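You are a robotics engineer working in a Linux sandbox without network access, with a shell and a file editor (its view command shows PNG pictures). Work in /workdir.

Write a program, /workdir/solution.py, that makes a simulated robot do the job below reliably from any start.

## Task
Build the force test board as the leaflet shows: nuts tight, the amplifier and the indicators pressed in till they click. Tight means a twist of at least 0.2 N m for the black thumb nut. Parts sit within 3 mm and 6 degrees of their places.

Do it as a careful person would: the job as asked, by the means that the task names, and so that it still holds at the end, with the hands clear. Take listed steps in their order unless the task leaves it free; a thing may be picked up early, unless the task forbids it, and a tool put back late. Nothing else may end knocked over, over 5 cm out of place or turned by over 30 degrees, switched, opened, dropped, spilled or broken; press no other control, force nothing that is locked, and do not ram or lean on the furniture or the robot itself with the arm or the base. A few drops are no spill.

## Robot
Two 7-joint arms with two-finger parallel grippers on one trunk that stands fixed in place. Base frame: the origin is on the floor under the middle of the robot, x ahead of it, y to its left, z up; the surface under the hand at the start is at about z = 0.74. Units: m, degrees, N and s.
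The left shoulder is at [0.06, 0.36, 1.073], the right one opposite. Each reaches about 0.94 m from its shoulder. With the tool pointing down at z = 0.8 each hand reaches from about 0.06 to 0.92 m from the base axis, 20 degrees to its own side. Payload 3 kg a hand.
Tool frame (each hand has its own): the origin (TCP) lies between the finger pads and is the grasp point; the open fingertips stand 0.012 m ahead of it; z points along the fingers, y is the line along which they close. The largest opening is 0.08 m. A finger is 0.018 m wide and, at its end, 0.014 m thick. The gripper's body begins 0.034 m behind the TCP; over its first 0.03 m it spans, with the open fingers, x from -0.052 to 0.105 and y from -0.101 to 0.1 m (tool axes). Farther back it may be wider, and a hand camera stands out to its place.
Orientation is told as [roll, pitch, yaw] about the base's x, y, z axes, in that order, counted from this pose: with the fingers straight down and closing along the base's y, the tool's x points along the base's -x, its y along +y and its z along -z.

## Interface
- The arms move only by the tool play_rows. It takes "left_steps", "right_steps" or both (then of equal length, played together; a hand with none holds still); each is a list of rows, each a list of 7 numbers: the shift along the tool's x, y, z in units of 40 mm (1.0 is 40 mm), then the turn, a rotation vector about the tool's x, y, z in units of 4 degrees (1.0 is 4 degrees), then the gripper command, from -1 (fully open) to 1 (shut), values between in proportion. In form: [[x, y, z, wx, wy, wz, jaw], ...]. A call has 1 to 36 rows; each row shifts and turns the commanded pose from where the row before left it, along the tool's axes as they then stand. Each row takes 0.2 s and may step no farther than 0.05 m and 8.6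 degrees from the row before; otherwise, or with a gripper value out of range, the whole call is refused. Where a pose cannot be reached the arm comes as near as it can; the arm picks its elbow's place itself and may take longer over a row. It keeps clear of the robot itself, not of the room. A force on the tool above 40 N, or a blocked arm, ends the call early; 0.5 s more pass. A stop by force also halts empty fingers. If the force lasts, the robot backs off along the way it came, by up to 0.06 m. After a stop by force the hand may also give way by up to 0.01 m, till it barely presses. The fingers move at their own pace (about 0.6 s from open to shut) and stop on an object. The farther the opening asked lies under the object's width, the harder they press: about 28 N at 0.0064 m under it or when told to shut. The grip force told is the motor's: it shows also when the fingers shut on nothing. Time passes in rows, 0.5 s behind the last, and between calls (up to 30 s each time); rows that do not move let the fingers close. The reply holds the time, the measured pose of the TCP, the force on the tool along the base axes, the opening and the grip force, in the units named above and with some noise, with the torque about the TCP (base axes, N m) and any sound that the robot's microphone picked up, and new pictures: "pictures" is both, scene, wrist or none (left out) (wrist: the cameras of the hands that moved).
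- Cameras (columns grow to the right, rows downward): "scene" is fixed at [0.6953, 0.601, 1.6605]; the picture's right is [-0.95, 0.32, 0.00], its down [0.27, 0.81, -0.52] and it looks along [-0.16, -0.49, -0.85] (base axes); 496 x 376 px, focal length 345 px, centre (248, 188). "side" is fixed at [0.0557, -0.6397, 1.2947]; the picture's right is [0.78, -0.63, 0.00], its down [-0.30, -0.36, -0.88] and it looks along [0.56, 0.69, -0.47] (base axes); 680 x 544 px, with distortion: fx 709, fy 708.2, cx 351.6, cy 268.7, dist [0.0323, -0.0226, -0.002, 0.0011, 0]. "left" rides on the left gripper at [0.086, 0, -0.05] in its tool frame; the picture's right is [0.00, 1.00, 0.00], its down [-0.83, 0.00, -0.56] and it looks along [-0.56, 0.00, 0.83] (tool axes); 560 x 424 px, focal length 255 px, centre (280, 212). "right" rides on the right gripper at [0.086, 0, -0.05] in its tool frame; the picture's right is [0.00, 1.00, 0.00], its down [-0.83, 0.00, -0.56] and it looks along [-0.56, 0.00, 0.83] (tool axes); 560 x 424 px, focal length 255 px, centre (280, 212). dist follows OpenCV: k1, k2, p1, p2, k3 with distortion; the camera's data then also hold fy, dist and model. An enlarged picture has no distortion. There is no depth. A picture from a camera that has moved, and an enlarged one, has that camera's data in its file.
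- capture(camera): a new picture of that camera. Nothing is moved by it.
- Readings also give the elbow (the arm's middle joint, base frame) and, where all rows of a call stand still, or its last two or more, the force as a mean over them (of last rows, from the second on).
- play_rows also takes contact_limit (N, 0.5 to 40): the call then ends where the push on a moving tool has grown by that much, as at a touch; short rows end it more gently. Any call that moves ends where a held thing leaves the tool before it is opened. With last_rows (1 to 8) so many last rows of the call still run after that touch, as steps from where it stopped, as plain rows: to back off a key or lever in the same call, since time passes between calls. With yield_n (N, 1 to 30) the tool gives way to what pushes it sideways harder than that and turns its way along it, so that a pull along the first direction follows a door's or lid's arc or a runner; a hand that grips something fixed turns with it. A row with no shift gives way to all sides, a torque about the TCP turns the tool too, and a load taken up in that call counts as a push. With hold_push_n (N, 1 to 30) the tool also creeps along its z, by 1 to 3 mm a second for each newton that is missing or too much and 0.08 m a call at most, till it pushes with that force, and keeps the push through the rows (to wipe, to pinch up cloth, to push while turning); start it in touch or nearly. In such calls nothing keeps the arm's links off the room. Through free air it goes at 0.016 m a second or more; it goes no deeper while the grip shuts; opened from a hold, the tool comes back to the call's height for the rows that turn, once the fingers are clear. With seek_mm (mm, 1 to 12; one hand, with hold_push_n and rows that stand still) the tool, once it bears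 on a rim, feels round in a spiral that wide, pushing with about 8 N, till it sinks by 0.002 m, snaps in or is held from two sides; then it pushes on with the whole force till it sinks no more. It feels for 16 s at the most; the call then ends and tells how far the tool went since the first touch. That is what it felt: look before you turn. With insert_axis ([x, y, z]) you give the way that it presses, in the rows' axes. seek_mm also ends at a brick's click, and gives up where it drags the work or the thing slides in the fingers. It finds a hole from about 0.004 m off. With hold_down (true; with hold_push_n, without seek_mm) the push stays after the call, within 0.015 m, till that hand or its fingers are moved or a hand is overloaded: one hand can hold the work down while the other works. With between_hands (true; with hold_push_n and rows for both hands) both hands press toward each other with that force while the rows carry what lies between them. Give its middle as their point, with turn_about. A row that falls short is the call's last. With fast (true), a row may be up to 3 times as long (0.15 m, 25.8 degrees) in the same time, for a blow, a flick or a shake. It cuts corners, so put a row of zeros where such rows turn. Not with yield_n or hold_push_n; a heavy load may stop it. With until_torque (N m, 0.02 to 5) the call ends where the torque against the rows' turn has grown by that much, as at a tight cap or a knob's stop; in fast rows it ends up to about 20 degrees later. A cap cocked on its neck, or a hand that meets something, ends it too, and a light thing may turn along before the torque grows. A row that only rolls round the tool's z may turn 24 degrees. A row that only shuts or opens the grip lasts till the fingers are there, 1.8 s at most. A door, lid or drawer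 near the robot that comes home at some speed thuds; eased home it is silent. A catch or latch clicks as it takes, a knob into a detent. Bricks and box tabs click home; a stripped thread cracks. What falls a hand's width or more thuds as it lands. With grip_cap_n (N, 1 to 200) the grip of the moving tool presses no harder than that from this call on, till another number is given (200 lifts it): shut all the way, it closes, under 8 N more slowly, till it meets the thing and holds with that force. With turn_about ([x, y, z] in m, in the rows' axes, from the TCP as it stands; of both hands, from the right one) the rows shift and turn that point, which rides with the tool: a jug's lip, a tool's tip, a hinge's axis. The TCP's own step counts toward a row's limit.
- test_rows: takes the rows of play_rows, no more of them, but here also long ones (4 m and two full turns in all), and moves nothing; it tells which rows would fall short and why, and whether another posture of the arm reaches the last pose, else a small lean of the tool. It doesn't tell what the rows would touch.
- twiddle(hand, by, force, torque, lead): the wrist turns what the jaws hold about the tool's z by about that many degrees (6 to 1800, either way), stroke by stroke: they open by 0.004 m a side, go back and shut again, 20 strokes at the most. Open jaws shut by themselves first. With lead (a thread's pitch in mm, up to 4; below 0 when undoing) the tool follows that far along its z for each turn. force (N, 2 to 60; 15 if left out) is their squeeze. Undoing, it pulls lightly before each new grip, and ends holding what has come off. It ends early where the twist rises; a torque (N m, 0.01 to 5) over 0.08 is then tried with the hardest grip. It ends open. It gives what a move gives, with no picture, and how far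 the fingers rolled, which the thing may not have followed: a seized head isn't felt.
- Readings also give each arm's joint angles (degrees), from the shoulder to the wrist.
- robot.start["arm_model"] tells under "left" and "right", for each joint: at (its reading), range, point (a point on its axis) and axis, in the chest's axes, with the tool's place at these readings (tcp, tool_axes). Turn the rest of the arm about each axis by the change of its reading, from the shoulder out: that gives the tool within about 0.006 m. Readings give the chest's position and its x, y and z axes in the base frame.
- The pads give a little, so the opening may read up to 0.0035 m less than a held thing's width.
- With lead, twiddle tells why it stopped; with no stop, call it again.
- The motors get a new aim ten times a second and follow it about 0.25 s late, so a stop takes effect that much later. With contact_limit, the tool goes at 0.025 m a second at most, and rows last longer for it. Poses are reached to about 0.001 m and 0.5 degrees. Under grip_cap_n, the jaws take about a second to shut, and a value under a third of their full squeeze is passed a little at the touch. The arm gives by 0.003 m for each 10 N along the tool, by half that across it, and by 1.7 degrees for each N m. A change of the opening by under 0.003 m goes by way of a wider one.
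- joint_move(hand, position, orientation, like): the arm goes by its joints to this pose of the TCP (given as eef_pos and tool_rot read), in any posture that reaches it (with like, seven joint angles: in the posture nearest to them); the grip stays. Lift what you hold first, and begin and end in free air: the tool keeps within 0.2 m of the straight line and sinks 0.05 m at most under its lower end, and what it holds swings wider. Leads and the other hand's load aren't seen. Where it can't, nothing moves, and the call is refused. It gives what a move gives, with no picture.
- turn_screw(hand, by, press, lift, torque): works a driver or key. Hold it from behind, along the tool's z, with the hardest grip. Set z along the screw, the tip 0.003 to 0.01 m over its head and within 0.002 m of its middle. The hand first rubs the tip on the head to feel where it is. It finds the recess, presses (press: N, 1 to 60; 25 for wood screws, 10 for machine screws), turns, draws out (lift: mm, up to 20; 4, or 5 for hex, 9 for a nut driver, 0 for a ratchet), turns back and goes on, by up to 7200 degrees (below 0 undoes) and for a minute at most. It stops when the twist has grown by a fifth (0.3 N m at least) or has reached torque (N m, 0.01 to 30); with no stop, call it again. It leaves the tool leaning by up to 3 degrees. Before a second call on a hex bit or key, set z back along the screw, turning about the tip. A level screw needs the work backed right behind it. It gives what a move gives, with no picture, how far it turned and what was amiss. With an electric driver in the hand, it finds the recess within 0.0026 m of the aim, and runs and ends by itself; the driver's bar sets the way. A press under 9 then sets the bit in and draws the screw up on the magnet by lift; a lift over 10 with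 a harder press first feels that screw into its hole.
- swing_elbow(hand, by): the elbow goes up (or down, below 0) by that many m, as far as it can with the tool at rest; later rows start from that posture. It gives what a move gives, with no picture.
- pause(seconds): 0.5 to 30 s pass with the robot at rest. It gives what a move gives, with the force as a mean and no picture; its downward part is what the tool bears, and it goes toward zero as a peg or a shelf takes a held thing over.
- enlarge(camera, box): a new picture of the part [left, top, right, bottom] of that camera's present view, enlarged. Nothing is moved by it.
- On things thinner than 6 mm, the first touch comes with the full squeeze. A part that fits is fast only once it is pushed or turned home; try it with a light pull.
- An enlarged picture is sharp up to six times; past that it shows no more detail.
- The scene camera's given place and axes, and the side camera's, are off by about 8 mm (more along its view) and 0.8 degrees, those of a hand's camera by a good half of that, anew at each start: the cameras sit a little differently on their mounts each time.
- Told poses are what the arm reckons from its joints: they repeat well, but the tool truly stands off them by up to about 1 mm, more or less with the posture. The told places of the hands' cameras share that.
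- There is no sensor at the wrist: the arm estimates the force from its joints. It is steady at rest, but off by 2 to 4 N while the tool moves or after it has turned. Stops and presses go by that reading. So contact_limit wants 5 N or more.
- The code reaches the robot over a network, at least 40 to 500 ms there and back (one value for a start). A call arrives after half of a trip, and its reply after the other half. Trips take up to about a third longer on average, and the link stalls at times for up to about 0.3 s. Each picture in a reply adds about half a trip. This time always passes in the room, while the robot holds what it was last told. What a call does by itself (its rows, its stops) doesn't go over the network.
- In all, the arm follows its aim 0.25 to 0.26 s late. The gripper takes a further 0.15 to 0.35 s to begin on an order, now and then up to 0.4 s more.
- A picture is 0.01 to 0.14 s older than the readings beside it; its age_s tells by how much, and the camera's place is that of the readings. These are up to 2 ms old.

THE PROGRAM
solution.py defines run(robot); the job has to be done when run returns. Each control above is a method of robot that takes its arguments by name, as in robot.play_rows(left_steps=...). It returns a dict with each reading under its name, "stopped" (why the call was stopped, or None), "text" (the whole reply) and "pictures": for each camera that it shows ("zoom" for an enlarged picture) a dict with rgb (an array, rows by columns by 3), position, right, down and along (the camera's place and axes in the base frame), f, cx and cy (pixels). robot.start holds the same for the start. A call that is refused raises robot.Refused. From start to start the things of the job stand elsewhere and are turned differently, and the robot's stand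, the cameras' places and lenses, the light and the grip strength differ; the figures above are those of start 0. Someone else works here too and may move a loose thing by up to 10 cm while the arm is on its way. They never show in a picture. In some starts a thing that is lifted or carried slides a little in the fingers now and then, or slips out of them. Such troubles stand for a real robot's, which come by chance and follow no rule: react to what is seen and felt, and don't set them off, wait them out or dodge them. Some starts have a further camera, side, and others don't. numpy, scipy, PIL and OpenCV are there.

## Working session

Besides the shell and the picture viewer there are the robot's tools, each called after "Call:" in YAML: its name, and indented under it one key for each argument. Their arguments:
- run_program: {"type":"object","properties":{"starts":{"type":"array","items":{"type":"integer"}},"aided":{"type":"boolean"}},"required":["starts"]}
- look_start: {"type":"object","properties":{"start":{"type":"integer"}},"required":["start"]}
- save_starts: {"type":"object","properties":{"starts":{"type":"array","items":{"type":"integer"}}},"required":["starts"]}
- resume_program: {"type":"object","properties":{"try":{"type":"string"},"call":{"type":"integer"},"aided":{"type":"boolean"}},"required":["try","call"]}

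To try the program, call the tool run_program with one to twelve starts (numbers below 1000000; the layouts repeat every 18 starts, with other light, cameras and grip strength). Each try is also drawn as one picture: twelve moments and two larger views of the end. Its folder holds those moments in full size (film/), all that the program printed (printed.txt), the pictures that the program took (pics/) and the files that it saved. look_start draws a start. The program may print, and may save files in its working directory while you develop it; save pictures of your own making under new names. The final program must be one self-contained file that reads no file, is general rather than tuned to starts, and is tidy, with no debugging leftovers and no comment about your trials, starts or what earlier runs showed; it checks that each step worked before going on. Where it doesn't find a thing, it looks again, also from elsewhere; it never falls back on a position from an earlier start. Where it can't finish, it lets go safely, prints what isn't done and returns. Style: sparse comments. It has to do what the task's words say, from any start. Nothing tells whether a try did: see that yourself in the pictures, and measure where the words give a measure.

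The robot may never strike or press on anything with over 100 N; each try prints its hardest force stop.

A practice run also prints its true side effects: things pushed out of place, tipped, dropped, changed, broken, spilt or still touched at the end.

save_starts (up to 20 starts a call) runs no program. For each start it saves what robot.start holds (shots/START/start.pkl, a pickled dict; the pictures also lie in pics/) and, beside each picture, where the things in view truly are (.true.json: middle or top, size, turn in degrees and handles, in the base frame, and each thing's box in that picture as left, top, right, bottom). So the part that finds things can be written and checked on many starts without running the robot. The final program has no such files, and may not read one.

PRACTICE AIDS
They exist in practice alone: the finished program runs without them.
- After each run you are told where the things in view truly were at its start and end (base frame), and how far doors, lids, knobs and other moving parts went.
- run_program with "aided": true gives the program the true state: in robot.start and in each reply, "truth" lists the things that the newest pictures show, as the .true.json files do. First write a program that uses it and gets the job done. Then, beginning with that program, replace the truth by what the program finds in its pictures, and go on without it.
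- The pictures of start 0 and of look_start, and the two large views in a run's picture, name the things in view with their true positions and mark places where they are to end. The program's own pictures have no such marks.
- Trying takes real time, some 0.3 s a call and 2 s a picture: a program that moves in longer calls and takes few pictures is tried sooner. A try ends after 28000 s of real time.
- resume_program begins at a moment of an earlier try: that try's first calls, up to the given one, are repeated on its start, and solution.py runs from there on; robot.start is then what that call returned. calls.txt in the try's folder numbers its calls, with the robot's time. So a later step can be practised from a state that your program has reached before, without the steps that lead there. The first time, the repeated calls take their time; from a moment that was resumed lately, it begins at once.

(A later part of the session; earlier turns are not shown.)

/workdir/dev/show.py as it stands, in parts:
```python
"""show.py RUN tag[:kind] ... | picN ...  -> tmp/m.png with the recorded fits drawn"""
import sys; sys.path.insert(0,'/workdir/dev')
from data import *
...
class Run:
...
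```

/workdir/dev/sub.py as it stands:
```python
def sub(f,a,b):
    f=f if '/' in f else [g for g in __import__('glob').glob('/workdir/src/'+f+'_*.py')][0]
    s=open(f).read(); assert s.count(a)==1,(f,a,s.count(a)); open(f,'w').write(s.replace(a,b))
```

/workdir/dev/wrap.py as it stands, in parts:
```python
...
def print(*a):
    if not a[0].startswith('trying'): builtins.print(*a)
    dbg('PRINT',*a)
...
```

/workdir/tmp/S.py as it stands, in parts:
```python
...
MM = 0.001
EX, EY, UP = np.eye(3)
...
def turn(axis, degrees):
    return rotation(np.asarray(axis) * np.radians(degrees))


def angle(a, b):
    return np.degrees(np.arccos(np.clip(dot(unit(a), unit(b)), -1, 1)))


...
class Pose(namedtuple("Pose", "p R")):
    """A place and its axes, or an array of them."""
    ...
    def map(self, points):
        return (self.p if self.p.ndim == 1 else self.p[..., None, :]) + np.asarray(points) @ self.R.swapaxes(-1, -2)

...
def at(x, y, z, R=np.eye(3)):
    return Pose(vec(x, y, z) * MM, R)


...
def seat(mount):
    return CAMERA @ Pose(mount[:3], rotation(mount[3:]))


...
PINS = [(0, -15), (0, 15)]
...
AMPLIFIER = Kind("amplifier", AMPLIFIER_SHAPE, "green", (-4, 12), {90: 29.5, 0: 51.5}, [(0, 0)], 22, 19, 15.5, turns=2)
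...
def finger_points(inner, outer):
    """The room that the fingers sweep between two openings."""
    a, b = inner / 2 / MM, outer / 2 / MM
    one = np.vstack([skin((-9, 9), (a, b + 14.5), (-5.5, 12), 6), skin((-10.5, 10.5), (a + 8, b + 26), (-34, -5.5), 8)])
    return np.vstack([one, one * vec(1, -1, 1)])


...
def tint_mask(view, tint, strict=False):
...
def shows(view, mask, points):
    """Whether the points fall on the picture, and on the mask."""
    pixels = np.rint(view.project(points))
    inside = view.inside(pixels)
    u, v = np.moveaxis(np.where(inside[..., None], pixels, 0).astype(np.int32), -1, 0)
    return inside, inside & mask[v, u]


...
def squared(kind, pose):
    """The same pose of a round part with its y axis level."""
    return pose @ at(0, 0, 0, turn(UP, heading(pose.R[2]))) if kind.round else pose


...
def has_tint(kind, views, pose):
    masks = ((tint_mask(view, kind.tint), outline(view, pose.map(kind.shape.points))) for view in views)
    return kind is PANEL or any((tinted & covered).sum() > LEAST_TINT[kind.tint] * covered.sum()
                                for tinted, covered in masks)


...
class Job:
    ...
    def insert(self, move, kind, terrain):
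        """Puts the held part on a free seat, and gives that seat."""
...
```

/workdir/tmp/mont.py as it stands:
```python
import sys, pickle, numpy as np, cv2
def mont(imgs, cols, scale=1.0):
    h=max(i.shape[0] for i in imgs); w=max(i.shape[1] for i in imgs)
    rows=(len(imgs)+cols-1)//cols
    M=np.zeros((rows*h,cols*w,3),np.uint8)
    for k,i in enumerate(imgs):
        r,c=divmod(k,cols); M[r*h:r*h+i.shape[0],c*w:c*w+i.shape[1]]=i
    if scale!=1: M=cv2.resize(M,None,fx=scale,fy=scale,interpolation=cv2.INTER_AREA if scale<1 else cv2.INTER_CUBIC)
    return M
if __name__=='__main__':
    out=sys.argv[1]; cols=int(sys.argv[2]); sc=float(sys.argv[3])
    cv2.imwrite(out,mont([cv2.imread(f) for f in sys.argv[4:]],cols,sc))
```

View /workdir/tmp/m.png

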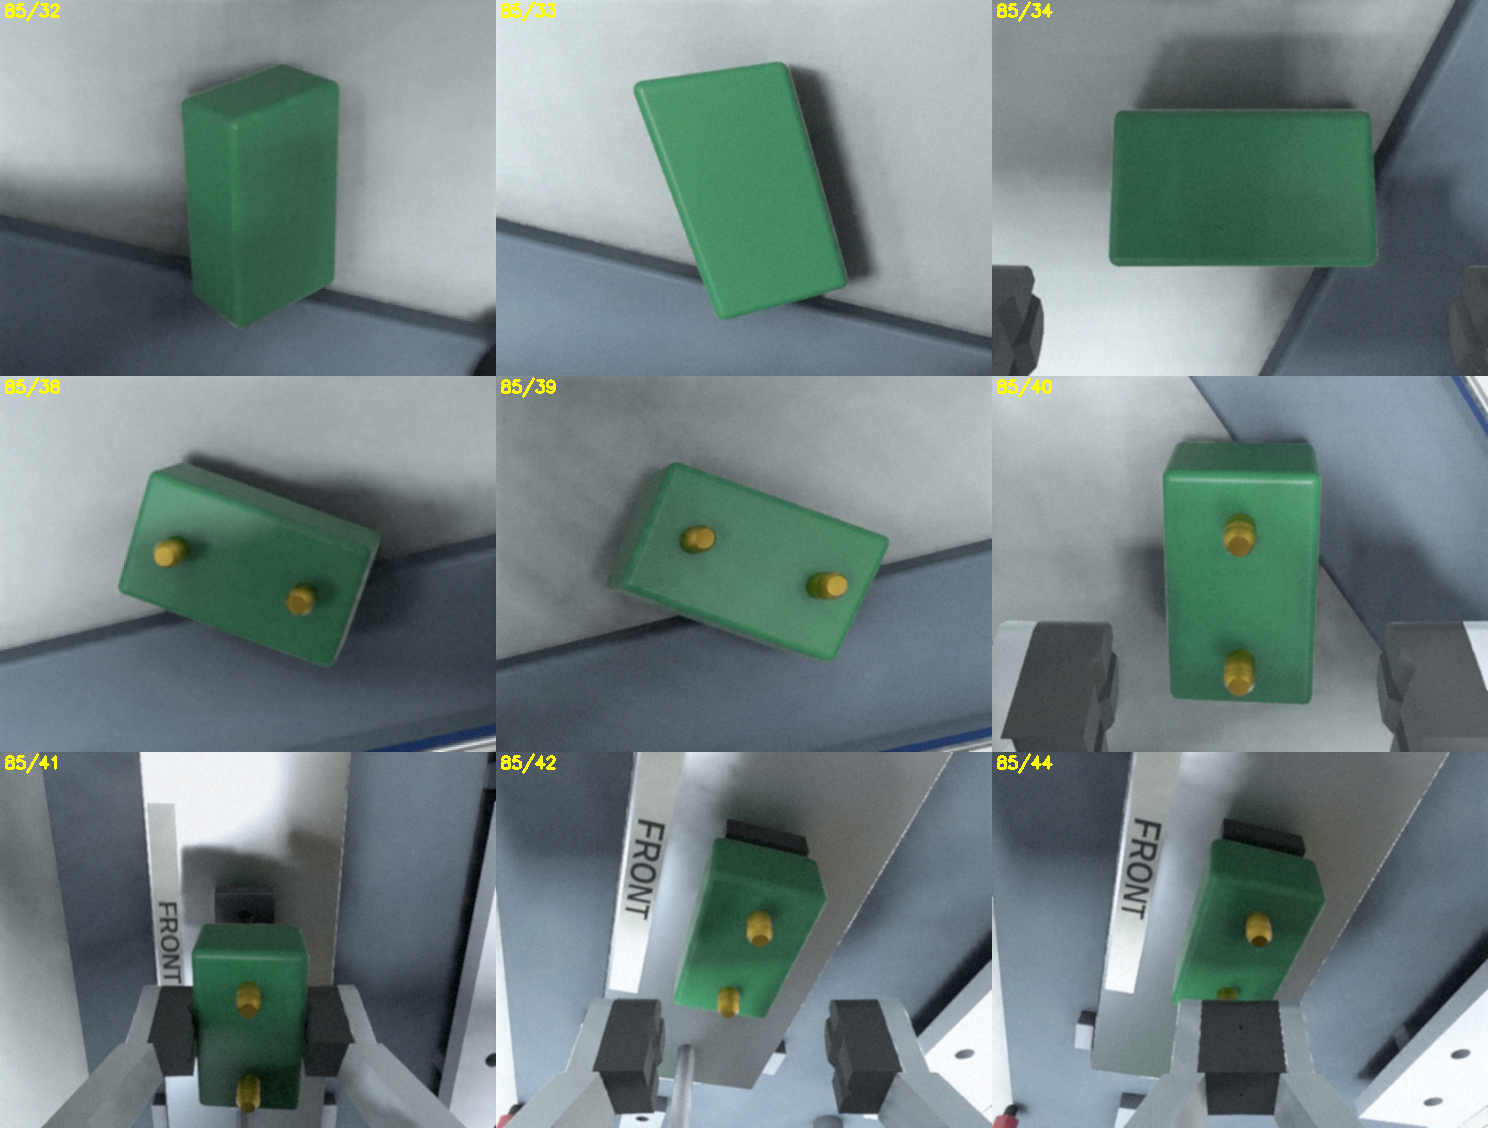

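```bash
cd /workdir && head -40 runs/025_start73/log.txt | cut -c1-330; echo; cat dev/data.py | head -60
```

```text
  26.9 cal left [2.0 -4.8 -0.0] [0.26, -0.17, -0.1] [1.0, 1.01, 0.99] ([764.9 105.4 766.0] t0 h0 y0) None
  68.7 cal right [0.3 -0.8 -4.4] [0.18, -0.0, -0.06] [0.94, 1.01, 1.06] ([764.8 105.7 765.6] t0 h0 y0) None
  84.6 stock [7, 8, 9, 10, 11, 12, 19, 20, 21, 22, 23, 24] panp 124,0 t0 1.00; spab 17,290 t0 0.89; indr 157,-430 t0 0.86; damr -91,42 t26 0.85; indr -54,-445 t90 0.85; damr 57,164 t0 0.85; nutt -52,-301 t0 0.82; indr -103,-368 t0 0.82; ampa 52,-421 t0 0.80; nutt 168,-287 t0 0.77; cell 90,386 t0 0.69; spab 215,393 t0 0.65; indr 
  84.6 tray ([640.1 105.5 760.7] t0 h8 y0) leaflet ([207.2 -31.8 -20.4] t0 h-17 y-1) cpu 24.53
 112.5 INSPECT amplifier ([52.3 -421.6 -7.7] t0 h142 y132) s0.80 -> amplifier ([51.7 -422.6 -7.7] t0 h-64 y132) s0.82 green indicator ([44.3 -433.5 -13.3] t90 h-143 y46) s0.26 [25, 26] 
 112.5  plan right w30 pitch30 at [-6.0 -0.0 12.5] tilt30 yaw42  to None strain 0.0 crowd 1.3
 116.4  pick pic[27] s0.01 d[0.9 -2.0 0.0] 0.2deg w39.0 g0 the amplifier has moved
 116.4 PRINT trying again: the amplifier has moved
 128.3 stock [28, 29, 30] panp 124,0 t0 1.00; nutt -52,-302 t0 0.91; spab 17,290 t0 0.89; indr 157,-430 t0 0.86; damr -91,42 t26 0.85; indr -54,-445 t90 0.85; damr 57,164 t0 0.85; indr 189,55 t63 0.83; indr -103,-368 t0 0.82; indg -77,-138 t0 0.80; nutt 168,-287 t0 0.79; cell 90,386 t0 0.69; nutt 18,-22 t51 0.67; spab 215,393 t0
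 149.3 INSPECT green indicator ([10.7 -457.5 -13.3] t90 h-46 y111) s0.33 -> amplifier ([7.9 -465.5 -7.7] t0 h-85 y130) s0.38 green indicator ([10.7 -457.5 -13.3] t90 h142 y149) s0.31 [31, 32, 33] the green indicator isn't where it was seen
 149.3 PRINT trying again: the green indicator isn't where it was seen
 149.3 INSPECT green indicator ([-7.4 -548.6 -12.6] t72 h88 y-92) s0.27 -> [] no place to look from
 149.3 PRINT trying again: no place to look from
 149.3 INSPECT green indicator ([10.5 -554.0 -11.1] t19 h-164 y16) s0.25 -> [] no place to look from
 149.3 PRINT trying again: no place to look from
 188.1 stock [34, 35, 36, 37, 38, 39, 40, 41, 42, 43, 44, 45] panp 124,0 t0 1.00; nutt -52,-302 t0 0.91; damr 57,164 t0 0.89; spab 17,290 t0 0.89; indr 157,-430 t0 0.86; damr -91,42 t26 0.85; indr -54,-445 t90 0.85; indr 189,55 t63 0.83; indr -103,-368 t0 0.82; indg -77,-138 t0 0.80; nutt 168,-287 t0 0.79; cell 90,386 t0 0.69; n
 219.8 stock [46, 47, 48] panp 124,0 t0 1.00; spab 17,290 t0 0.93; nutt -52,-302 t0 0.91; damr 57,163 t0 0.89; damr -91,42 t24 0.86; indr 157,-430 t0 0.86; indr -54,-445 t90 0.85; indr 189,55 t63 0.83; indr -103,-368 t0 0.82; indg -77,-138 t0 0.80; nutt 168,-287 t0 0.79; indr 164,-447 t19 0.74; cell 90,385 t0 0.72; nutt 18,-22 t
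 238.8 INSPECT amplifier ([-2.2 -475.1 -7.7] t0 h120 y131) s0.58 -> amplifier ([-2.9 -475.6 -7.7] t0 h37 y132) s0.67 green indicator ([5.2 -470.3 -13.3] t90 h42 y40) s0.24 [49, 50] 
 244.8 INSPECT red indicator ([-54.1 -445.1 -13.3] t90 h89 y-82) s0.85 -> red indicator ([-53.9 -445.5 -13.3] t90 h89 y87) s0.94 [51, 52] 
 244.8 PRINT trying again: no room for the fingers round the amplifier
 252.9 stock [53, 54, 55] panp 124,0 t0 1.00; indr -53,-445 t90 0.94; spab 17,290 t0 0.93; nutt -52,-302 t0 0.91; damr 57,163 t0 0.89; damr -91,42 t24 0.86; indr 159,-431 t13 0.86; indr 189,55 t63 0.83; nutt 168,-288 t0 0.82; indr -103,-368 t0 0.82; indg -77,-138 t0 0.80; indr 164,-447 t19 0.74; ampa -3,-474 t0 0.74; cell 90,385
 264.9 INSPECT amplifier ([-3.4 -475.0 -7.7] t0 h-166 y132) s0.74 -> amplifier ([-3.2 -475.1 -7.7] t0 h-121 y132) s0.77 green indicator ([2.7 -464.5 -13.3] t90 h129 y-50) s0.24 [56, 57] 
 271.6 INSPECT red indicator ([-53.9 -445.5 -13.3] t90 h89 y87) s0.94 -> red indicator ([-53.7 -445.5 -13.3] t90 h90 y96) s0.91 [58, 59] 
 271.6  plan right w18 pitch-48 at [-5.0 1.0 10.0] tilt42 yaw120 ROUGH to ([-160.0 -120.1 -13.3] t90 h90 y96) strain 0.4 crowd inf
 286.5  pick pic[60] s0.75 d[0.2 -0.1 -0.0] 0.5deg w15.9 g20 
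 292.1    > r [480.0 -11.9 757.9] F [-0.8, 0.1, 0.8] w15.9 stopped in row 3 (right hand): TOUCH
 292.1  let go [480.0 -11.9 757.9] w15.9 click False
 300.6 INSPECT amplifier ([-3.2 -475.1 -7.7] t0 h-121 y132) s0.77 -> amplifier ([-3.0 -475.5 -7.7] t0 h-157 y132) s0.70 green indicator ([3.9 -461.3 -10.6] t75 h133 y-47) s0.25 [61, 62] 
 300.6 PRINT trying again: no room for the fingers round the amplifier
 311.9 stock [63, 64, 65] panp 124,0 t0 1.00; spab 17,290 t0 0.93; nutt -52,-302 t0 0.91; indr -159,-120 t90 0.90; damr 57,163 t0 0.89; damr -91,42 t24 0.86; indr 159,-431 t13 0.86; indr 189,55 t63 0.83; nutt 168,-287 t0 0.82; indr -103,-368 t0 0.82; indg -77,-138 t0 0.80; indr 164,-447 t19 0.74; ampa -3,-475 t0 0.74; cell 90,38
 323.4 INSPECT amplifier ([-3.5 -475.1 -7.7] t0 h-153 y132) s0.74 -> amplifier ([-3.2 -475.3 -7.7] t0 h-125 y132) s0.80 green indicator ([5.7 -470.5 -13.3] t90 h-47 y-45) s0.24 [66, 67] 
 323.4 PRINT trying again: no room for the fingers round the amplifier
 332.8 stock [68, 69, 70] panp 124,0 t0 1.00; spab 17,290 t0 0.93; nutt -52,-302 t0 0.91; indr -159,-120 t90 0.90; damr 57,163 t0 0.89; damr -91,42 t24 0.86; indr 159,-431 t13 0.86; indr 189,55 t63 0.83; nutt 168,-287 t0 0.82; indr -103,-368 t0 0.82; ampa -3,-475 t0 0.80; indg -77,-138 t0 0.80; indr 164,-447 t19 0.74; cell 90,38
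 342.7 INSPECT amplifier ([-3.2 -475.3 -7.7] t0 h-125 y132) s0.80 -> amplifier ([-3.0 -474.8 -7.7] t0 h-80 y132) s0.75 green indicator ([2.2 -467.6 -13.3] t90 h136 y114) s0.26 [71, 72] 
 342.7 PRINT trying again: no room for the fingers round the amplifier
 351.8 stock [73, 74, 75] panp 124,0 t0 1.00; spab 17,290 t0 0.93; nutt -52,-302 t0 0.91; indr -159,-120 t90 0.90; damr 57,163 t0 0.89; damr -91,42 t24 0.86; indr 159,-431 t13 0.86; indr 189,55 t63 0.83; indr -103,-369 t0 0.83; nutt 168,-287 t0 0.82; indg -77,-138 t0 0.80; ampa -3,-474 t0 0.75; indr 164,-447 t19 0.74; cell 90,38
 362.2 INSPECT amplifier ([-3.1 -474.7 -7.7] t0 h-141 y132) s0.75 -> amplifier ([-3.1 -474.9 -7.7] t0 h-117 y132) s0.74 green indicator ([3.7 -463.9 -13.3] t90 h146 y-37) s0.25 [76, 77] 
 362.2 PRINT trying again: no room for the fingers round the amplifier
 371.0 stock [78, 79, 80] panp 124,0 t0 1.00; spab 17,290 t0 0.93; nutt -52,-302 t0 0.91; indr -159,-120 t90 0.90; damr 57,163 t0 0.89; damr -91,42 t24 0.86; indr 159,-431 t13 0.86; indr 189,55 t63 0.83; indr -103,-369 t0 0.83; nutt 168,-287 t0 0.82; indg -77,-138 t0 0.80; indr 164,-447 t19 0.74; ampa -2,-474 t0 0.74; cell 90,38
 380.8 INSPECT amplifier ([-3.0 -474.6 -7.7] t0 h-47 y132) s0.74 -> amplifier ([-3.0 -474.8 -7.7] t0 h-114 y132) s0.73 green indicator ([2.7 -464.9 -13.3] t90 h132 y14) s0.26 [81, 82] 

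import sys,glob,json,pickle,os; sys.path.insert(0,'/workdir/src'); sys.path.insert(0,'/workdir/tmp')
import numpy as np, cv2
from mont import mont
def loadpic(path):
    path=path.replace('.png','')
    j=json.load(open(path+'.json')); j['rgb']=cv2.imread(path+'.png')[:,:,::-1].copy(); return j
def loadrun(r):
    D=pickle.load(open(r+'/D.pkl','rb')); fs=[f for f in sorted(glob.glob(r+'/pics/*.png')) if '/000_' not in f]
    assert len(fs)==len(D),(len(fs),len(D))
    for d,f in zip(D,fs): d['pic']=loadpic(f); d['file']=f; d.setdefault('side','')
    return D
def lib():
    import types
    m=types.ModuleType('S'); src=''.join(open(f).read() for f in sorted(glob.glob('/workdir/src/[a-z]_*.py')))
    open('/workdir/tmp/S.py','w').write(src); import importlib; return importlib.import_module('S')
def true(s): return json.load(open(f'/workdir/shots/{s%18}/pics/000_scene.true.json'))['things']
def trueB(s): return np.array([o for o in true(s) if o['name']=='force board base'][0]['centre'])
def draw(S,view,shape,pose,im=None,edges=False):
    if im is None:
        im=view.rgb[:,:,::-1].copy()
        if edges:
            im=np.uint8(255*(im/255.)**0.6)
            for (x,y),s in zip(view.edges.pixels,view.edges.strength): im[int(round(y))%im.shape[0],int(round(x))%im.shape[1]]=(255*s,255*s,0)
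    m=S.matches(shape,view,pose.p[None],pose.R[None]); px=view.project(pose.map(shape.points[m.piece]))
    for p,g in zip(px,m.gap): cv2.circle(im,tuple(np.int32(p*16)),30,(0,255,0) if g<0.0005 else (0,0,255),-1,cv2.LINE_AA,4)
    return im

def mounts(r):
    out={}
    for side,l in zip(('left','right'),[l for l in open(r+'/log.txt') if l.startswith('CAL')]): out[side]=np.array(json.loads(l[4:l.index(']')+1]))
    return out
R10=sorted(glob.glob('/workdir/runs/010_start*'))

def mk(S,d,m=np.zeros(6)): return S.View(d['pic'],d['pose'][0],m)
```

```bash
cd /workdir && for s in 81 88; do grep -A32 TESTDROP runs/025_start$s/log.txt | cut -c1-250; echo; done
```

```text
 398.1 TESTDROP panel 4 8 [-0.2 0.7 92.5]
 398.1  lined test drop
 398.1 PRINT trying again: test drop
 408.1 stock [65, 66, 67] indr -4,-350 t0 0.84; indr -39,-223 t0 0.81; indr 18,-182 t0 0.81; indr -99,20 t18 0.80; indg -5,-384 t0 0.77; nutt 54,-233 t0 0.75; nutt -95,-368 t21 0.72; damr -44,114 t90 0.52; indg -3,-424 t64 0.42; nutt -29,106 t90 0.34
 427.9 INSPECT panel ([61.4 -1.2 -0.6] t0 h0 y-180) s1.00 -> panel ([61.1 -1.4 -1.1] t14 h1 y180) s0.89 [68, 69] 
 427.9 PRINT trying again: no room for the fingers round the panel
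 436.1 stock [70, 71, 72] panp 61,-1 t14 0.89; indr -38,-223 t0 0.89; indr -4,-350 t0 0.84; nutt 54,-233 t0 0.84; indr 18,-182 t0 0.81; indr -99,20 t18 0.80; indg 1,-405 t12 0.77; indg -5,-384 t0 0.77; nutt -95,-368 t21 0.72; damr -44,114 t90 0.52; n
 452.2 INSPECT panel ([61.1 -1.4 -1.1] t14 h1 y180) s0.89 -> panel ([60.8 -1.4 -0.6] t14 h0 y-180) s0.96 [73, 74] 
 452.2 PRINT trying again: no room for the fingers round the panel
 460.0 stock [75, 76, 77] panp 60,-1 t14 0.96; indr -38,-223 t0 0.89; indr 18,-183 t0 0.86; indr -4,-350 t0 0.84; nutt 54,-233 t0 0.84; indr -99,20 t18 0.80; indg 0,-402 t0 0.79; indg -5,-384 t0 0.77; nutt -95,-368 t21 0.72; damr -44,114 t90 0.52; nu
 474.0 INSPECT panel ([60.8 -1.4 -0.6] t14 h0 y-180) s0.96 -> panel ([60.8 -1.2 -0.5] t14 h1 y-180) s0.97 [78, 79] 
 474.0 PRINT trying again: no room for the fingers round the panel
 481.8 stock [80, 81, 82] panp 60,-1 t14 0.97; indr -38,-223 t0 0.89; nutt 55,-234 t0 0.87; indr 19,-183 t0 0.86; indr -4,-350 t0 0.84; indr -99,20 t18 0.80; indg 0,-402 t0 0.79; indg -5,-384 t0 0.77; nutt -95,-368 t21 0.72; damr -44,114 t90 0.52; da
 495.4 INSPECT panel ([60.8 -1.2 -0.5] t14 h1 y-180) s0.97 -> panel ([60.8 -1.5 -1.0] t14 h0 y-180) s0.95 [83, 84] 
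 495.4 PRINT trying again: no room for the fingers round the panel
 503.4 stock [85, 86, 87] panp 60,-1 t14 0.95; indr -38,-223 t0 0.89; nutt 55,-234 t0 0.87; indr 19,-183 t0 0.86; indr -101,24 t105 0.85; indr -4,-350 t0 0.84; indg 0,-402 t0 0.79; indg -5,-384 t0 0.77; nutt -95,-368 t21 0.72; damr -44,114 t90 0.52; 
 521.7 INSPECT panel ([60.8 -1.5 -1.0] t14 h0 y-180) s0.95 -> panel ([60.9 -1.5 -1.0] t14 h1 y180) s0.93 [88, 89] 
 521.7 PRINT trying again: no room for the fingers round the panel
 529.6 stock [90, 91, 92] panp 60,-1 t14 0.93; indr -38,-223 t0 0.89; nutt 55,-234 t0 0.87; indr 19,-183 t0 0.86; indr -101,24 t105 0.85; indr -4,-350 t0 0.84; indg 0,-402 t0 0.79; indg -5,-384 t0 0.77; nutt -95,-368 t21 0.72; damr -44,114 t90 0.52; 
 546.8 INSPECT panel ([60.9 -1.5 -1.0] t14 h1 y180) s0.93 -> panel ([60.8 -1.4 -1.1] t14 h1 y180) s0.96 [93, 94] 
 546.8 PRINT trying again: no room for the fingers round the panel
 554.6 stock [95, 96, 97] panp 60,-1 t14 0.96; indr -38,-223 t0 0.89; nutt 55,-234 t0 0.87; indr 19,-183 t0 0.86; indr -101,24 t105 0.85; indr -4,-350 t0 0.84; indg 0,-402 t0 0.79; indg -5,-384 t0 0.77; nutt -95,-368 t21 0.72; damr -43,-94 t74 0.62; 
 571.3 INSPECT panel ([60.8 -1.4 -1.1] t14 h1 y180) s0.96 -> panel ([60.7 -1.3 -0.3] t14 h1 y180) s0.98 [98, 99] 
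 571.3 PRINT trying again: no room for the fingers round the panel
 579.1 stock [100, 101, 102] panp 60,-1 t14 0.98; indr -38,-223 t0 0.89; nutt 54,-233 t0 0.88; indr 19,-183 t0 0.86; indr -101,24 t105 0.85; indr -4,-350 t0 0.84; indg 0,-402 t0 0.79; indg -5,-384 t0 0.77; nutt -95,-368 t21 0.72; damr -43,-94 t74 0.6
 591.7 INSPECT panel ([60.7 -1.3 -0.3] t14 h1 y180) s0.98 -> panel ([60.9 -1.6 -1.0] t14 h0 y-180) s0.94 [103, 104] 
 591.7 PRINT trying again: no room for the fingers round the panel
 599.7 stock [105, 106, 107] panp 60,-1 t14 0.94; indr -38,-223 t0 0.89; nutt 54,-233 t0 0.88; indr 19,-183 t0 0.86; indr -101,24 t105 0.85; indr -4,-350 t0 0.84; indg 0,-402 t0 0.79; indg -5,-384 t0 0.77; nutt -95,-368 t21 0.72; damr -43,-94 t74 0.6
 617.9 INSPECT panel ([60.9 -1.6 -1.0] t14 h0 y-180) s0.94 -> panel ([60.6 -1.4 -0.7] t14 h1 y180) s0.97 [108, 109] 
 617.9 PRINT trying again: no room for the fingers round the panel
 625.8 stock [110, 111, 112] panp 60,-1 t14 0.97; indr -38,-223 t0 0.91; nutt 54,-233 t0 0.88; indr 19,-183 t0 0.86; indr -101,24 t105 0.85; indr -4,-350 t0 0.84; indg 0,-402 t0 0.79; indg -5,-384 t0 0.77; nutt -95,-368 t21 0.72; damr -43,-94 t74 0.6
 643.5 INSPECT panel ([60.6 -1.4 -0.7] t14 h1 y180) s0.97 -> panel ([60.9 -1.4 -0.8] t14 h1 y180) s0.96 [113, 114] 
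 643.5 PRINT trying again: no room for the fingers round the panel

 446.9 TESTDROP panel 2 8 [-0.7 -0.6 92.1]
 446.9  lined test drop
 446.9 PRINT trying again: test drop
 456.9 stock [71, 72, 73] indr 48,-216 t0 0.83; nutt -72,-88 t0 0.83; indg 187,-176 t0 0.81; indr -107,-30 t41 0.80; indr 25,-439 t0 0.79; indr -68,-167 t0 0.75; nutt -46,-428 t0 0.70; spab 172,122 t56 0.59; damr -35,81 t88 0.54; nutt -43,99 t90 0.49
 472.6 INSPECT panel ([72.4 -1.7 -3.2] t0 h0 y0) s1.00 -> panel ([72.1 -1.7 -2.9] t9 h-0 y0) s0.82 [74, 75] 
 472.6 PRINT trying again: no room for the fingers round the panel
 480.6 stock [76, 77, 78] indr 49,-217 t0 0.84; indr -68,-168 t0 0.84; nutt -72,-88 t0 0.83; panp 72,-1 t9 0.82; indg 187,-176 t0 0.81; indr -107,-30 t41 0.80; indr 25,-439 t0 0.79; nutt -46,-428 t0 0.70; spab 172,122 t56 0.59; damr -35,81 t88 0.54; 
 495.8 INSPECT panel ([72.1 -1.7 -2.9] t9 h-0 y0) s0.82 -> panel ([72.0 -1.6 -3.0] t9 h-0 y0) s0.81 [79, 80] 
 495.8 PRINT trying again: no room for the fingers round the panel
 503.8 stock [81, 82, 83] indg 188,-177 t0 0.84; indr 49,-217 t0 0.84; indr -68,-168 t0 0.84; nutt -72,-88 t0 0.83; panp 71,-1 t9 0.81; indr -107,-30 t41 0.80; indr 25,-439 t0 0.79; nutt -46,-428 t0 0.70; spab 172,122 t56 0.59; damr -35,81 t88 0.54; 
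 520.9 INSPECT panel ([72.0 -1.6 -3.0] t9 h-0 y0) s0.81 -> panel ([71.8 -1.4 -2.7] t9 h0 y0) s0.81 [84, 85] 
 520.9 PRINT trying again: no room for the fingers round the panel
 528.8 stock [86, 87, 88] indr 49,-216 t0 0.88; indg 188,-177 t0 0.84; indr -68,-168 t0 0.84; nutt -72,-88 t0 0.83; panp 71,-1 t9 0.81; indr -107,-30 t41 0.80; indr 25,-439 t0 0.79; nutt -46,-428 t0 0.70; damr -43,-91 t83 0.64; spab 172,122 t56 0.59;
 545.0 INSPECT panel ([71.8 -1.4 -2.7] t9 h0 y0) s0.81 -> panel ([72.0 -1.7 -3.0] t9 h-1 y0) s0.80 [89, 90] 
 545.0 PRINT trying again: no room for the fingers round the panel
 553.2 stock [91, 92, 93] indr 49,-216 t0 0.88; indg 188,-177 t0 0.84; indr -68,-168 t0 0.84; nutt -71,-86 t0 0.84; indr -107,-30 t41 0.80; panp 71,-1 t9 0.80; indr 25,-439 t0 0.79; indr 25,-456 t104 0.72; nutt -46,-428 t0 0.70; damr -43,-91 t83 0.64
 571.0 INSPECT panel ([72.0 -1.7 -3.0] t9 h-1 y0) s0.80 -> panel ([72.1 -1.4 -3.3] t9 h-0 y0) s0.81 [94, 95] 
 571.0 PRINT trying again: no room for the fingers round the panel
 579.1 stock [96, 97, 98] indr 49,-216 t0 0.88; indg 188,-177 t0 0.84; indr -68,-168 t0 0.84; nutt -71,-86 t0 0.84; panp 72,-1 t9 0.81; indr -107,-30 t41 0.80; indr 25,-439 t0 0.79; indr 25,-456 t104 0.72; nutt -46,-428 t0 0.70; damr -43,-91 t83 0.64
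 594.8 INSPECT panel ([72.1 -1.4 -3.3] t9 h-0 y0) s0.81 -> panel ([72.1 -1.7 -3.0] t9 h-0 y0) s0.81 [99, 100] 
 594.8 PRINT trying again: no room for the fingers round the panel
 602.7 stock [101, 102, 103] indr 49,-216 t0 0.88; indg 188,-177 t0 0.84; indr -68,-168 t0 0.84; nutt -71,-86 t0 0.84; panp 72,-1 t9 0.81; indr -107,-30 t41 0.80; indr 25,-439 t0 0.79; indr 25,-456 t104 0.72; nutt -46,-428 t0 0.70; damr -43,-91 t83 0
 620.7 INSPECT panel ([72.1 -1.7 -3.0] t9 h-0 y0) s0.81 -> panel ([71.9 -1.5 -2.6] t9 h0 y0) s0.82 [104, 105] 
 620.7 PRINT trying again: no room for the fingers round the panel
 628.6 stock [106, 107, 108] indr 49,-216 t0 0.88; indg 188,-177 t0 0.84; indr -68,-168 t0 0.84; nutt -71,-86 t0 0.84; panp 71,-1 t9 0.82; indr -107,-30 t41 0.80; indr 25,-439 t0 0.79; indr 25,-456 t104 0.72; nutt -46,-428 t0 0.70; damr -43,-91 t83 0
 642.7 INSPECT panel ([71.9 -1.5 -2.6] t9 h0 y0) s0.82 -> panel ([72.1 -1.8 -3.3] t9 h0 y0) s0.79 [109, 110] 
 642.7 PRINT trying again: no room for the fingers round the panel
 650.8 stock [111, 112, 113] indr 49,-216 t0 0.88; indg 188,-177 t0 0.84; indr -68,-168 t0 0.84; nutt -71,-86 t0 0.84; indr -107,-30 t41 0.80; indr 25,-439 t0 0.79; panp 72,-1 t9 0.79; indr 25,-456 t104 0.72; nutt -46,-428 t0 0.70; damr -43,-91 t83 0
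 667.4 INSPECT panel ([72.1 -1.8 -3.3] t9 h0 y0) s0.79 -> panel ([72.2 -1.4 -3.1] t9 h-0 y0) s0.81 [114, 115] 
 667.4 PRINT trying again: no room for the fingers round the panel
 675.6 stock [116, 117, 118] indr 49,-216 t0 0.88; indg 188,-177 t0 0.84; indr -67,-170 t40 0.84; nutt -71,-86 t0 0.84; panp 72,-1 t9 0.81; indr -107,-30 t41 0.80; indr 25,-439 t0 0.79; indr 25,-456 t104 0.72; nutt -46,-428 t0 0.70; damr -43,-91 t83 
 690.5 INSPECT panel ([72.2 -1.4 -3.1] t9 h-0 y0) s0.81 -> panel ([72.1 -1.5 -3.0] t9 h-0 y0) s0.81 [119, 120] 
 690.5 PRINT trying again: no room for the fingers round the panel
```

```bash
cd /workdir && cat dev/sub.py && cat > tmp/e1.py <<'EOF'
import sys; sys.path.insert(0,'/workdir/dev')
from sub import sub
sub('e','''def recognise(kind, views, near, ground):''','''def turned_over(views, pose):
    """The amplifier's pose with its box turned over if its pins show on the other face, else None."""
    def evidence(pose):
        return sum(int(shows(view, tint_mask(view, tint), pose.map(PIN_POINTS))[1].sum()) * sign
                   for view in views if (view.eye.p - pose.p) @ pose.axis < 0
                   for tint, sign in (("brass", 2), ("green", -1)))

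    twin = pose @ at(0, 0, 7.5, turn(EY, 180))
    return twin if evidence(twin) > evidence(pose) + 2 else None


def recognise(kind, views, near, ground):''')
sub('e','''    pose = squared(kind, best.pose)
''','''    pose = kind is AMPLIFIER and turned_over(views, best.pose) or squared(kind, best.pose)
''')
sub('e','''OPEN_FINGERS = finger_points(0.08, 0.08)
''','''OPEN_FINGERS = finger_points(0.08, 0.08)
PIN_POINTS = np.array([(x, y, z) for x, y in PINS for z in (-7, -9, -11)]) * MM
''')
sub('g','''        return best.pose.p[2] - seat.p[2] if best.score > 0.4 and has_tint(kind, [view], best.pose) else None
''','''        shown = best.score > 0.4 and has_tint(kind, [view], best.pose)
        upside_down = kind is AMPLIFIER and turned_over([view], best.pose)
        return best.pose.p[2] - seat.p[2] if shown and not upside_down else None
''')
EOF
python3 tmp/e1.py
cat > dev/t_pins.py <<'EOF'
import sys; sys.path.insert(0,'/workdir/dev')
from show import *
def ev(views,pose):
    return [sum(int(shows(v,tint_mask(v,t),pose.map(PIN_POINTS))[1].sum()) for v in views if (v.eye.p-pose.p)@pose.axis<0) for t in ('brass','green')]
for d in sorted(glob.glob('/workdir/runs/02[145]_start*')):
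    R=Run(os.path.basename(d)); out=[]
    for r in R.rec:
        if r['kind']=='amplifier' and r['score']>0.45 and r['tag'] in('inspect','gauge','pre','hand'):
            vs=[R.view(n) for n in r['views']]; p=Pose(*r['pose']); tw=p@at(0,0,7.5,turn(EY,180))
            out.append('%s t%.0f %s%s%s'%(r['tag'][0],angle(p.axis,UP),ev(vs,p),ev(vs,tw),' FLIP' if turned_over(vs,p) else ''))
    print(os.path.basename(d),' | '.join(out[:9]).replace(', ',','))
EOF
python3 dev/t_pins.py
```

```text
def sub(f,a,b):
    f=f if '/' in f else [g for g in __import__('glob').glob('/workdir/src/'+f+'_*.py')][0]
    s=open(f).read(); assert s.count(a)==1,(f,a,s.count(a)); open(f,'w').write(s.replace(a,b))
021_start73 i t0 [0,0][0,12] | p t0 [0,0][0,6] | h t2 [0,0][0,3] | g t1 [0,0][0,6]
021_start74 i t37 [0,0][0,10] | p t37 [0,0][0,6] | h t2 [0,0][0,6] | g t0 [0,0][0,6]
021_start75 i t0 [0,0][0,12] | i t30 [0,0][0,12] | p t30 [0,0][0,6] | h t1 [0,0][0,6] | g t1 [0,0][0,6] | g t0 [0,0][0,6]
021_start76 i t0 [0,0][0,12] | p t0 [0,0][0,6] | h t1 [0,0][0,2] | g t0 [0,0][0,6]
021_start77 i t0 [0,0][0,12] | i t0 [0,0][0,12] | p t0 [0,0][0,6] | h t1 [0,0][0,6] | g t0 [0,0][0,6]
021_start78 i t19 [0,0][0,12] | p t19 [0,0][0,6] | h t1 [0,0][0,3] | g t0 [0,0][0,6]
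021_start79 i t18 [0,0][0,11] | p t18 [0,0][0,6] | h t1 [0,0][0,6] | g t1 [0,0][0,6]
021_start80 i t0 [0,0][0,12] | p t0 [0,0][0,6] | h t1 [0,0][0,5] | g t1 [0,0][0,6]
021_start85 i t32 [0,0][0,12] | i t32 [0,0][0,12] | p t32 [0,0][0,6] | h t0 [0,0][0,6] | g t0 [0,0][0,6]
021_start86 i t29 [0,0][0,9] | p t29 [0,0][0,6] | h t0 [0,0][0,6] | g t0 [0,0][0,6] | g t0 [0,0][0,6]
021_start87 i t22 [0,0][0,12] | p t22 [0,0][0,6] | h t4 [0,0][0,5] | g t1 [0,0][0,6]
021_start88 i t0 [0,0][0,12] | p t0 [0,0][0,6] | h t2 [0,0][0,6] | g t0 [0,0][0,6]
024_start81 i t26 [0,0][0,12] | p t26 [0,0][0,6] | h t1 [0,0][0,6] | g t0 [0,0][0,6]
024_start82 i t26 [0,0][0,12] | p t26 [0,0][0,6] | h t0 [0,0][0,6] | g t1 [0,0][0,6] | g t0 [0,0][0,6]
024_start83 i t90 [6,0][0,0] | i t90 [6,0][0,6] | p t90 [0,0][0,4] | i t90 [0,0][0,7] | p t90 [0,0][0,0] | h t1 [0,0][0,0] | g t1 [0,0][0,6]
024_start84 i t19 [0,0][0,12] | p t19 [0,0][0,5] | i t100 [6,0][0,0] | p t100 [0,0][0,0] | i t90 [6,0][0,0] | p t90 [0,0][0,6] | h t1 [0,0][0,6] | g t0 [0,0][0,6]
024_start89 i t29 [0,0][0,12] | p t29 [0,0][0,6] | h t0 [0,0][0,6] | g t1 [0,0][0,5] | g t1 [0,0][0,5]
024_start90 i t31 [0,0][0,12] | p t31 [0,0][0,6] | h t2 [0,0][0,6] | g t0 [0,0][0,6] | g t1 [0,0][0,6]
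024_start91 i t0 [0,0][0,12] | p t0 [0,0][0,6] | h t0 [0,0][0,3] | g t0 [0,0][0,6]
024_start92 i t37 [0,0][0,10] | i t37 [0,0][0,12] | p t37 [0,0][0,2] | h t1 [0,0][0,0] | g t1 [0,0][0,6] | g t1 [0,0][0,6]
024_start93 i t0 [0,0][0,12] | i t0 [0,0][0,12] | p t0 [0,0][0,6] | h t0 [0,0][0,6] | g t1 [0,0][0,6]
024_start94 i t0 [0,0][0,12] | p t0 [0,0][0,6] | h t2 [0,0][0,6] | g t1 [0,0][0,6]
024_start95 i t0 [0,0][0,12] | i t0 [0,0][0,12] | p t0 [0,0][0,6] | h t1 [0,0][0,6] | g t0 [0,0][0,6]
024_start96 i t20 [0,0][0,12] | i t22 [0,0][0,12] | p t22 [0,0][0,6] | h t4 [0,0][0,5] | g t0 [0,0][0,6]
025_start73 i t0 [0,0][0,12] | i t0 [0,0][0,9] | i t0 [0,0][0,12] | i t0 [0,0][0,12] | i t0 [0,0][0,12] | i t0 [0,0][0,12] | i t0 [0,0][0,12] | i t0 [0,0][0,12] | i t0 [0,0][0,12]
025_start74 i t37 [0,0][0,10] | i t39 [0,0][0,12] | p t39 [0,0][0,2] | h t1 [0,0][0,0] | g t1 [0,0][0,6] | g t0 [0,0][0,6]
025_start75 i t0 [0,0][0,12] | p t0 [0,0][0,6] | i t30 [0,0][0,12] | p t30 [0,0][0,6] | h t2 [0,0][0,6] | g t1 [0,0][0,6]
025_start76 i t0 [0,0][0,12] | p t0 [0,0][0,6] | i t27 [0,0][0,12] | p t27 [0,0][0,6] | h t0 [0,0][0,4] | g t1 [0,0][0,6] | g t1 [0,0][0,6]
025_start77 i t0 [0,0][0,12] | i t0 [0,0][0,12] | p t0 [0,0][0,6] | h t1 [0,0][0,6] | g t0 [0,0][0,6]
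025_start79 i t19 [0,0][0,12] | p t18 [0,0][0,5] | h t1 [0,0][0,4] | g t1 [0,0][0,6]
025_start81 i t26 [0,0][0,12] | p t26 [0,0][0,6] | h t1 [0,0][0,6] | g t0 [0,0][0,6]
025_start83 i t90 [6,0][0,0] | i t90 [6,0][0,6] | p t90 [0,0][0,6] | i t90 [0,0][0,5] | p t90 [0,0][0,0] | h t1 [6,0][0,0] | g t1 [0,0][0,6] | g t0 [0,0][0,5]
025_start85 i t32 [0,0][0,12] | i t35 [0,0][0,12] | p t35 [0,0][0,6] | i t11 [0,0][12,0] FLIP | p t11 [0,0][6,0] FLIP | h t1 [0,0][6,0] FLIP | g t0 [0,0][6,0] FLIP | g t0 [0,0][3,0] FLIP | g t0 [0,0][4,0] FLIP
025_start86 i t29 [0,0][0,9] | p t29 [0,0][0,6] | i t180 [0,12][0,0] FLIP | i t90 [0,0][0,7] | p t90 [0,0][0,6] | i t180 [0,12][0,0] FLIP | i t90 [0,0][0,6] | p t90 [0,0][0,6] | i t29 [0,0][0,12]
025_start87 i t21 [0,0][0,12] | p t21 [0,0][0,6] | h t0 [0,0][0,6] | g t1 [0,0][0,6] | g t0 [0,0][0,3]
025_start88 i t0 [0,0][0,12] | p t0 [0,0][0,6] | h t1 [0,0][0,6] | g t0 [0,0][0,6]
```

```bash
cd /workdir && python3 dev/show.py r025_start73 22! 23! 24! 28! 29! 30! 63! 64! 65! && ls runs/025_start73/film | head -20
```

```text
00_0s.png
01_27s.png
02_52s.png
03_73s.png
04_110s.png
05_145s.png
06_183s.png
07_245s.png
08_294s.png
09_347s.png
10_434s.png
11_511s.png
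```

View /workdir/tmp/m.png

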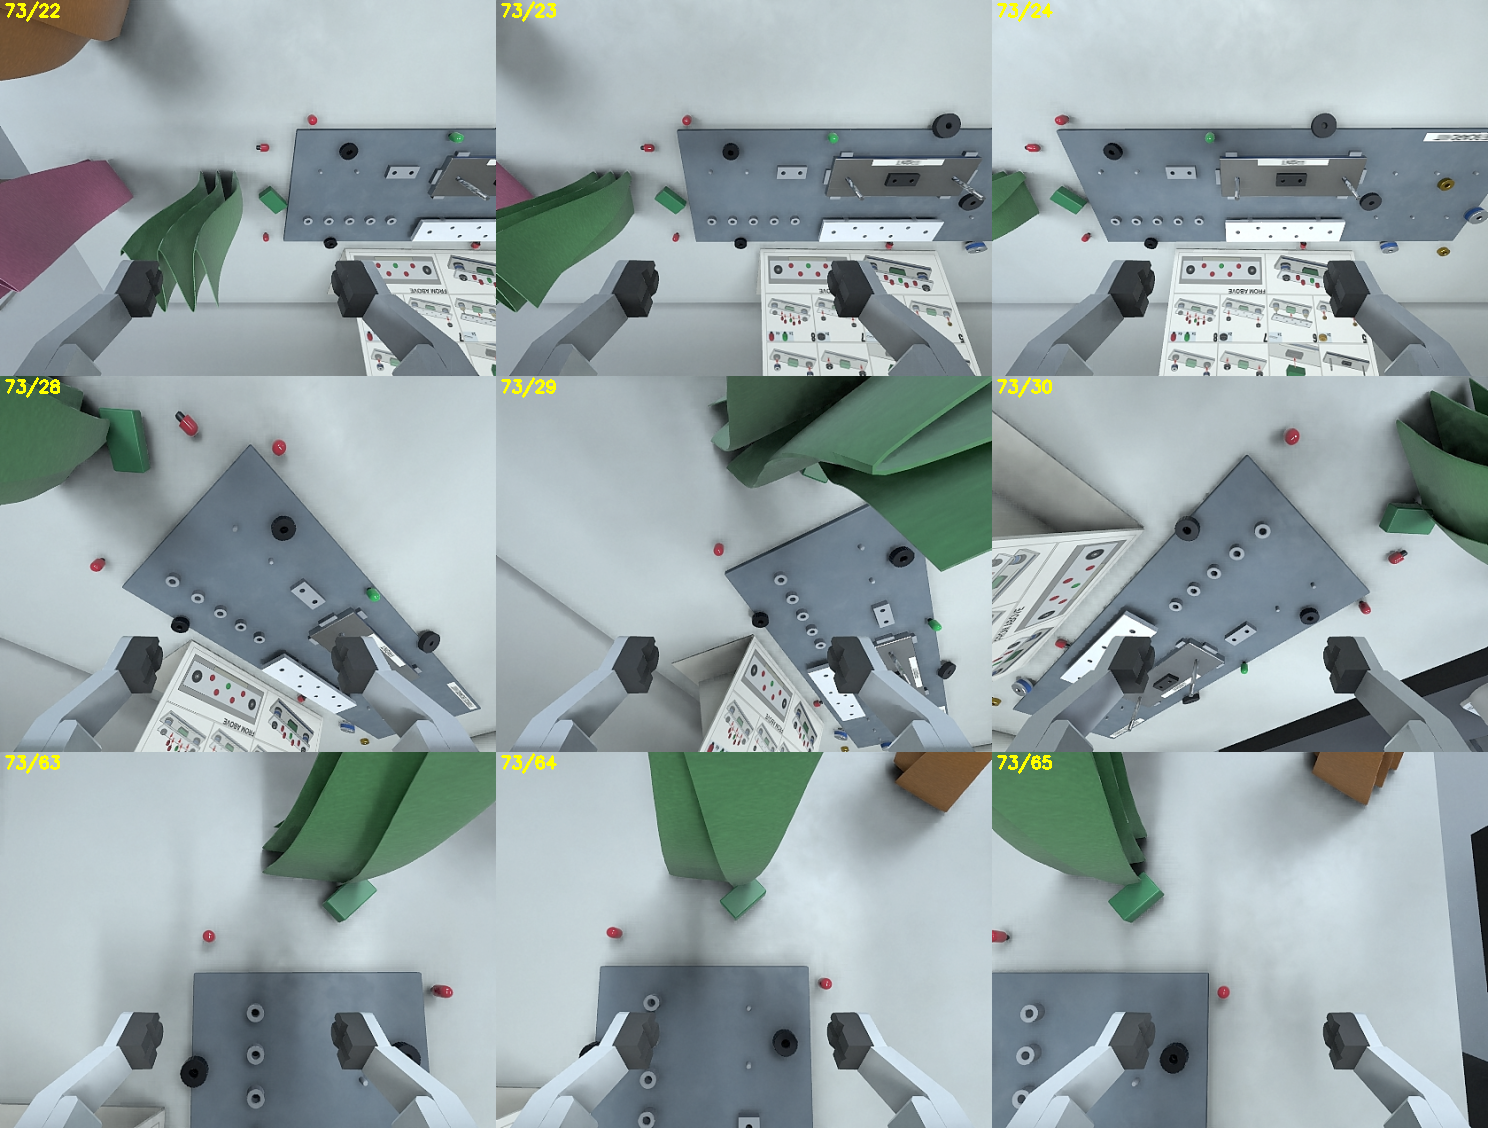

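```bash
cd /workdir && cat dev/t_foot.py; cat dev/t_plan.py | head -60
```

```text
import sys,types,time; sys.path.insert(0,'/workdir/dev')
from show import *
for name in sys.argv[1:]:
    R=Run(name); W=pickle.load(open(R.dir+'/W.pkl','rb')); tray=Pose(*W['tray'])
    room=Terrain(W['room'][0],np.float32(W['room'][1])/1e4).plus([tray.map(x) for x in BASE_SOLIDS]+[(tray@q).map(K.shape.points) for K in (PANEL,NUT,GREEN_LAMP,RED_LAMP) for q in K.seats])
    rb=types.SimpleNamespace(start=pickle.load(open('/workdir/shots/6/start.pkl','rb'))); arms=[Arm(rb,'left'),Arm(rb,'right')]
    print(name,'leaflet',(Pose(*W['leaflet']).p-tray.p)*1e3)
    for r in R.rec:
        if r['tag']=='inspect' and r['kind']=='red indicator' and r['pose'][0][0]-tray.p[0]>.2:
            part=Part(RED_LAMP,Pose(*r['pose']),1); o=rough_grasps(part); T=room; out=[]
            for lv in range(5):
                t=time.time(); c=awkwardness(arms,T,Pose.stack([part.pose]),o)[:,0]+o.costs; n=np.isfinite(c).sum()
                a,g=np.unravel_index(c.argmin(),c.shape); tool=part.pose@o.poses.take(g)
                out.append('%d:%d'%(lv,n)+(' %s t%.0f y%.0f z%.1f'%('lr'[a],angle(tool.axis,-UP),lean_and_yaw(tool.R)[1],(tool.p-tray.p)[2]*1e3) if n else '')); T=T.shaved()
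            print('  ',np.round((part.pose.p-tray.p)*1e3,1),out,'%.1fs'%(time.time()-t))
import sys,time,types; sys.path.insert(0,'/workdir/dev')
from data import *
S=lib(); np.set_printoptions(precision=1,suppress=True,linewidth=200)
from S import *
def world(s):
    f=[f for f in sorted(glob.glob('/workdir/runs/*/W.pkl')) if int(f.split('start')[1].split('/')[0])%18==s][-1]
    W=pickle.load(open(f,'rb')); tray=Pose(*W['tray']); room=Terrain(W['room'][0],np.float32(W['room'][1])/1e4).plus([tray.map(x) for x in BASE_SOLIDS])
    rb=types.SimpleNamespace(start=pickle.load(open(f'/workdir/shots/{s}/start.pkl','rb'))); arms=[Arm(rb,'left'),Arm(rb,'right')]
    B=trueB(s); B[2]=.7605; parts=[]
    for o in true(s):
        K=[k for k in (*SMALL_KINDS,PANEL) if k.name in o['name']]
        if not K: continue
        K=K[0]; c=np.array(o['centre'])-B+tray.p; t=o['tilt']
        Rs=[rotation(w*np.radians(t))@turn(UP,o['yaw']+90) for w in spokes(72)]
        if K is AMPLIFIER and t==90: Rs=[turn(UP,o['yaw']+90)@turn(EY,90)]
        L=[Pose(*p) for n,p,sc in W['loose'] if n==K.name and norm(p[0]-c)<.008]
        def bad(R):
            e=abs(room.above(Pose(c,R).map(K.shape.points)).min())/MM
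            if L: a=angle(R[:,2],L[0].axis); e+=0.05*(min(a,180-a) if K.flips else a)
            return e
        parts.append(Part(K,squared(K,Pose(c,min(Rs,key=bad))),1))
    return arms,tray,room,parts,Pose(*W['leaflet'])
def desc(m,T):
    tool=m.source@m.hold
    return '%s w%.0f p%.0f tilt%.0f c%.1f'%(m.arm.side[0],m.width*1e3,np.degrees(np.arctan2(m.hold.R[2,0],-m.hold.R[2,2])),angle(tool.axis,-UP),T.crowding(Pose.stack([tool]),finger_points(m.width,m.width+FINGER_GAP))[0])
if __name__=='__main__':
  for s in map(int,sys.argv[1:]):
    arms,tray,room,parts,leaf=world(s); built=[]
    for K in (AMPLIFIER,DAMPER,CELL,SPACER,PANEL,NUT,GREEN_LAMP,RED_LAMP):
        seats=[tray@q for q in K.seats]
        for p in sorted([p for p in parts if p.kind is K],key=lambda p:p.pose.axis[2]):
            parts=[q for q in parts if q is not p]; t=time.time(); out=[]; first=p; d=p.pose.p-tray.p
            if angle(p.pose.axis,UP)>15 or d[1]<-.395 or d[0]>.2 or K is AMPLIFIER:
                T=room.plus([q.pose.map(q.kind.shape.points) for q in parts]+built); goals=[q.shifted(UP*K.entry) for q in seats]
                for leg in range(4):
                    m=plan_move(arms,T,tray,p,goals)
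                    if m is None:
                        m=plan_shift(arms,T,tray,p,3); out.append('ROUGH '+desc(m,T) if m else 'FAIL'); out.append(''); break
                    out.append(desc(m,T))
                    if m.targets is goals: break
                    p=Part(K,squared(K,m.targets[0]),1); out.append('-> %s t%.0f'%(np.int32((p.pose.p-tray.p)*1e3)[:2],angle(p.pose.axis,UP)))
                if len(out)>1 or 'FAIL' in out or angle(first.pose.axis,UP)>40 or angle((m.source@m.hold).axis,-UP)>28 or float(out[0].split('c')[-1])>2.5:
                    print(s,K.name.split()[-1][:4],np.int32(d*1e3),'t%.0f h%.0f'%(angle(first.pose.axis,UP),heading(first.pose.axis)),'%.0fs'%(time.time()-t),*out,sep=' | ',flush=True)
            built.append(seats.pop().map(K.shape.points))
```

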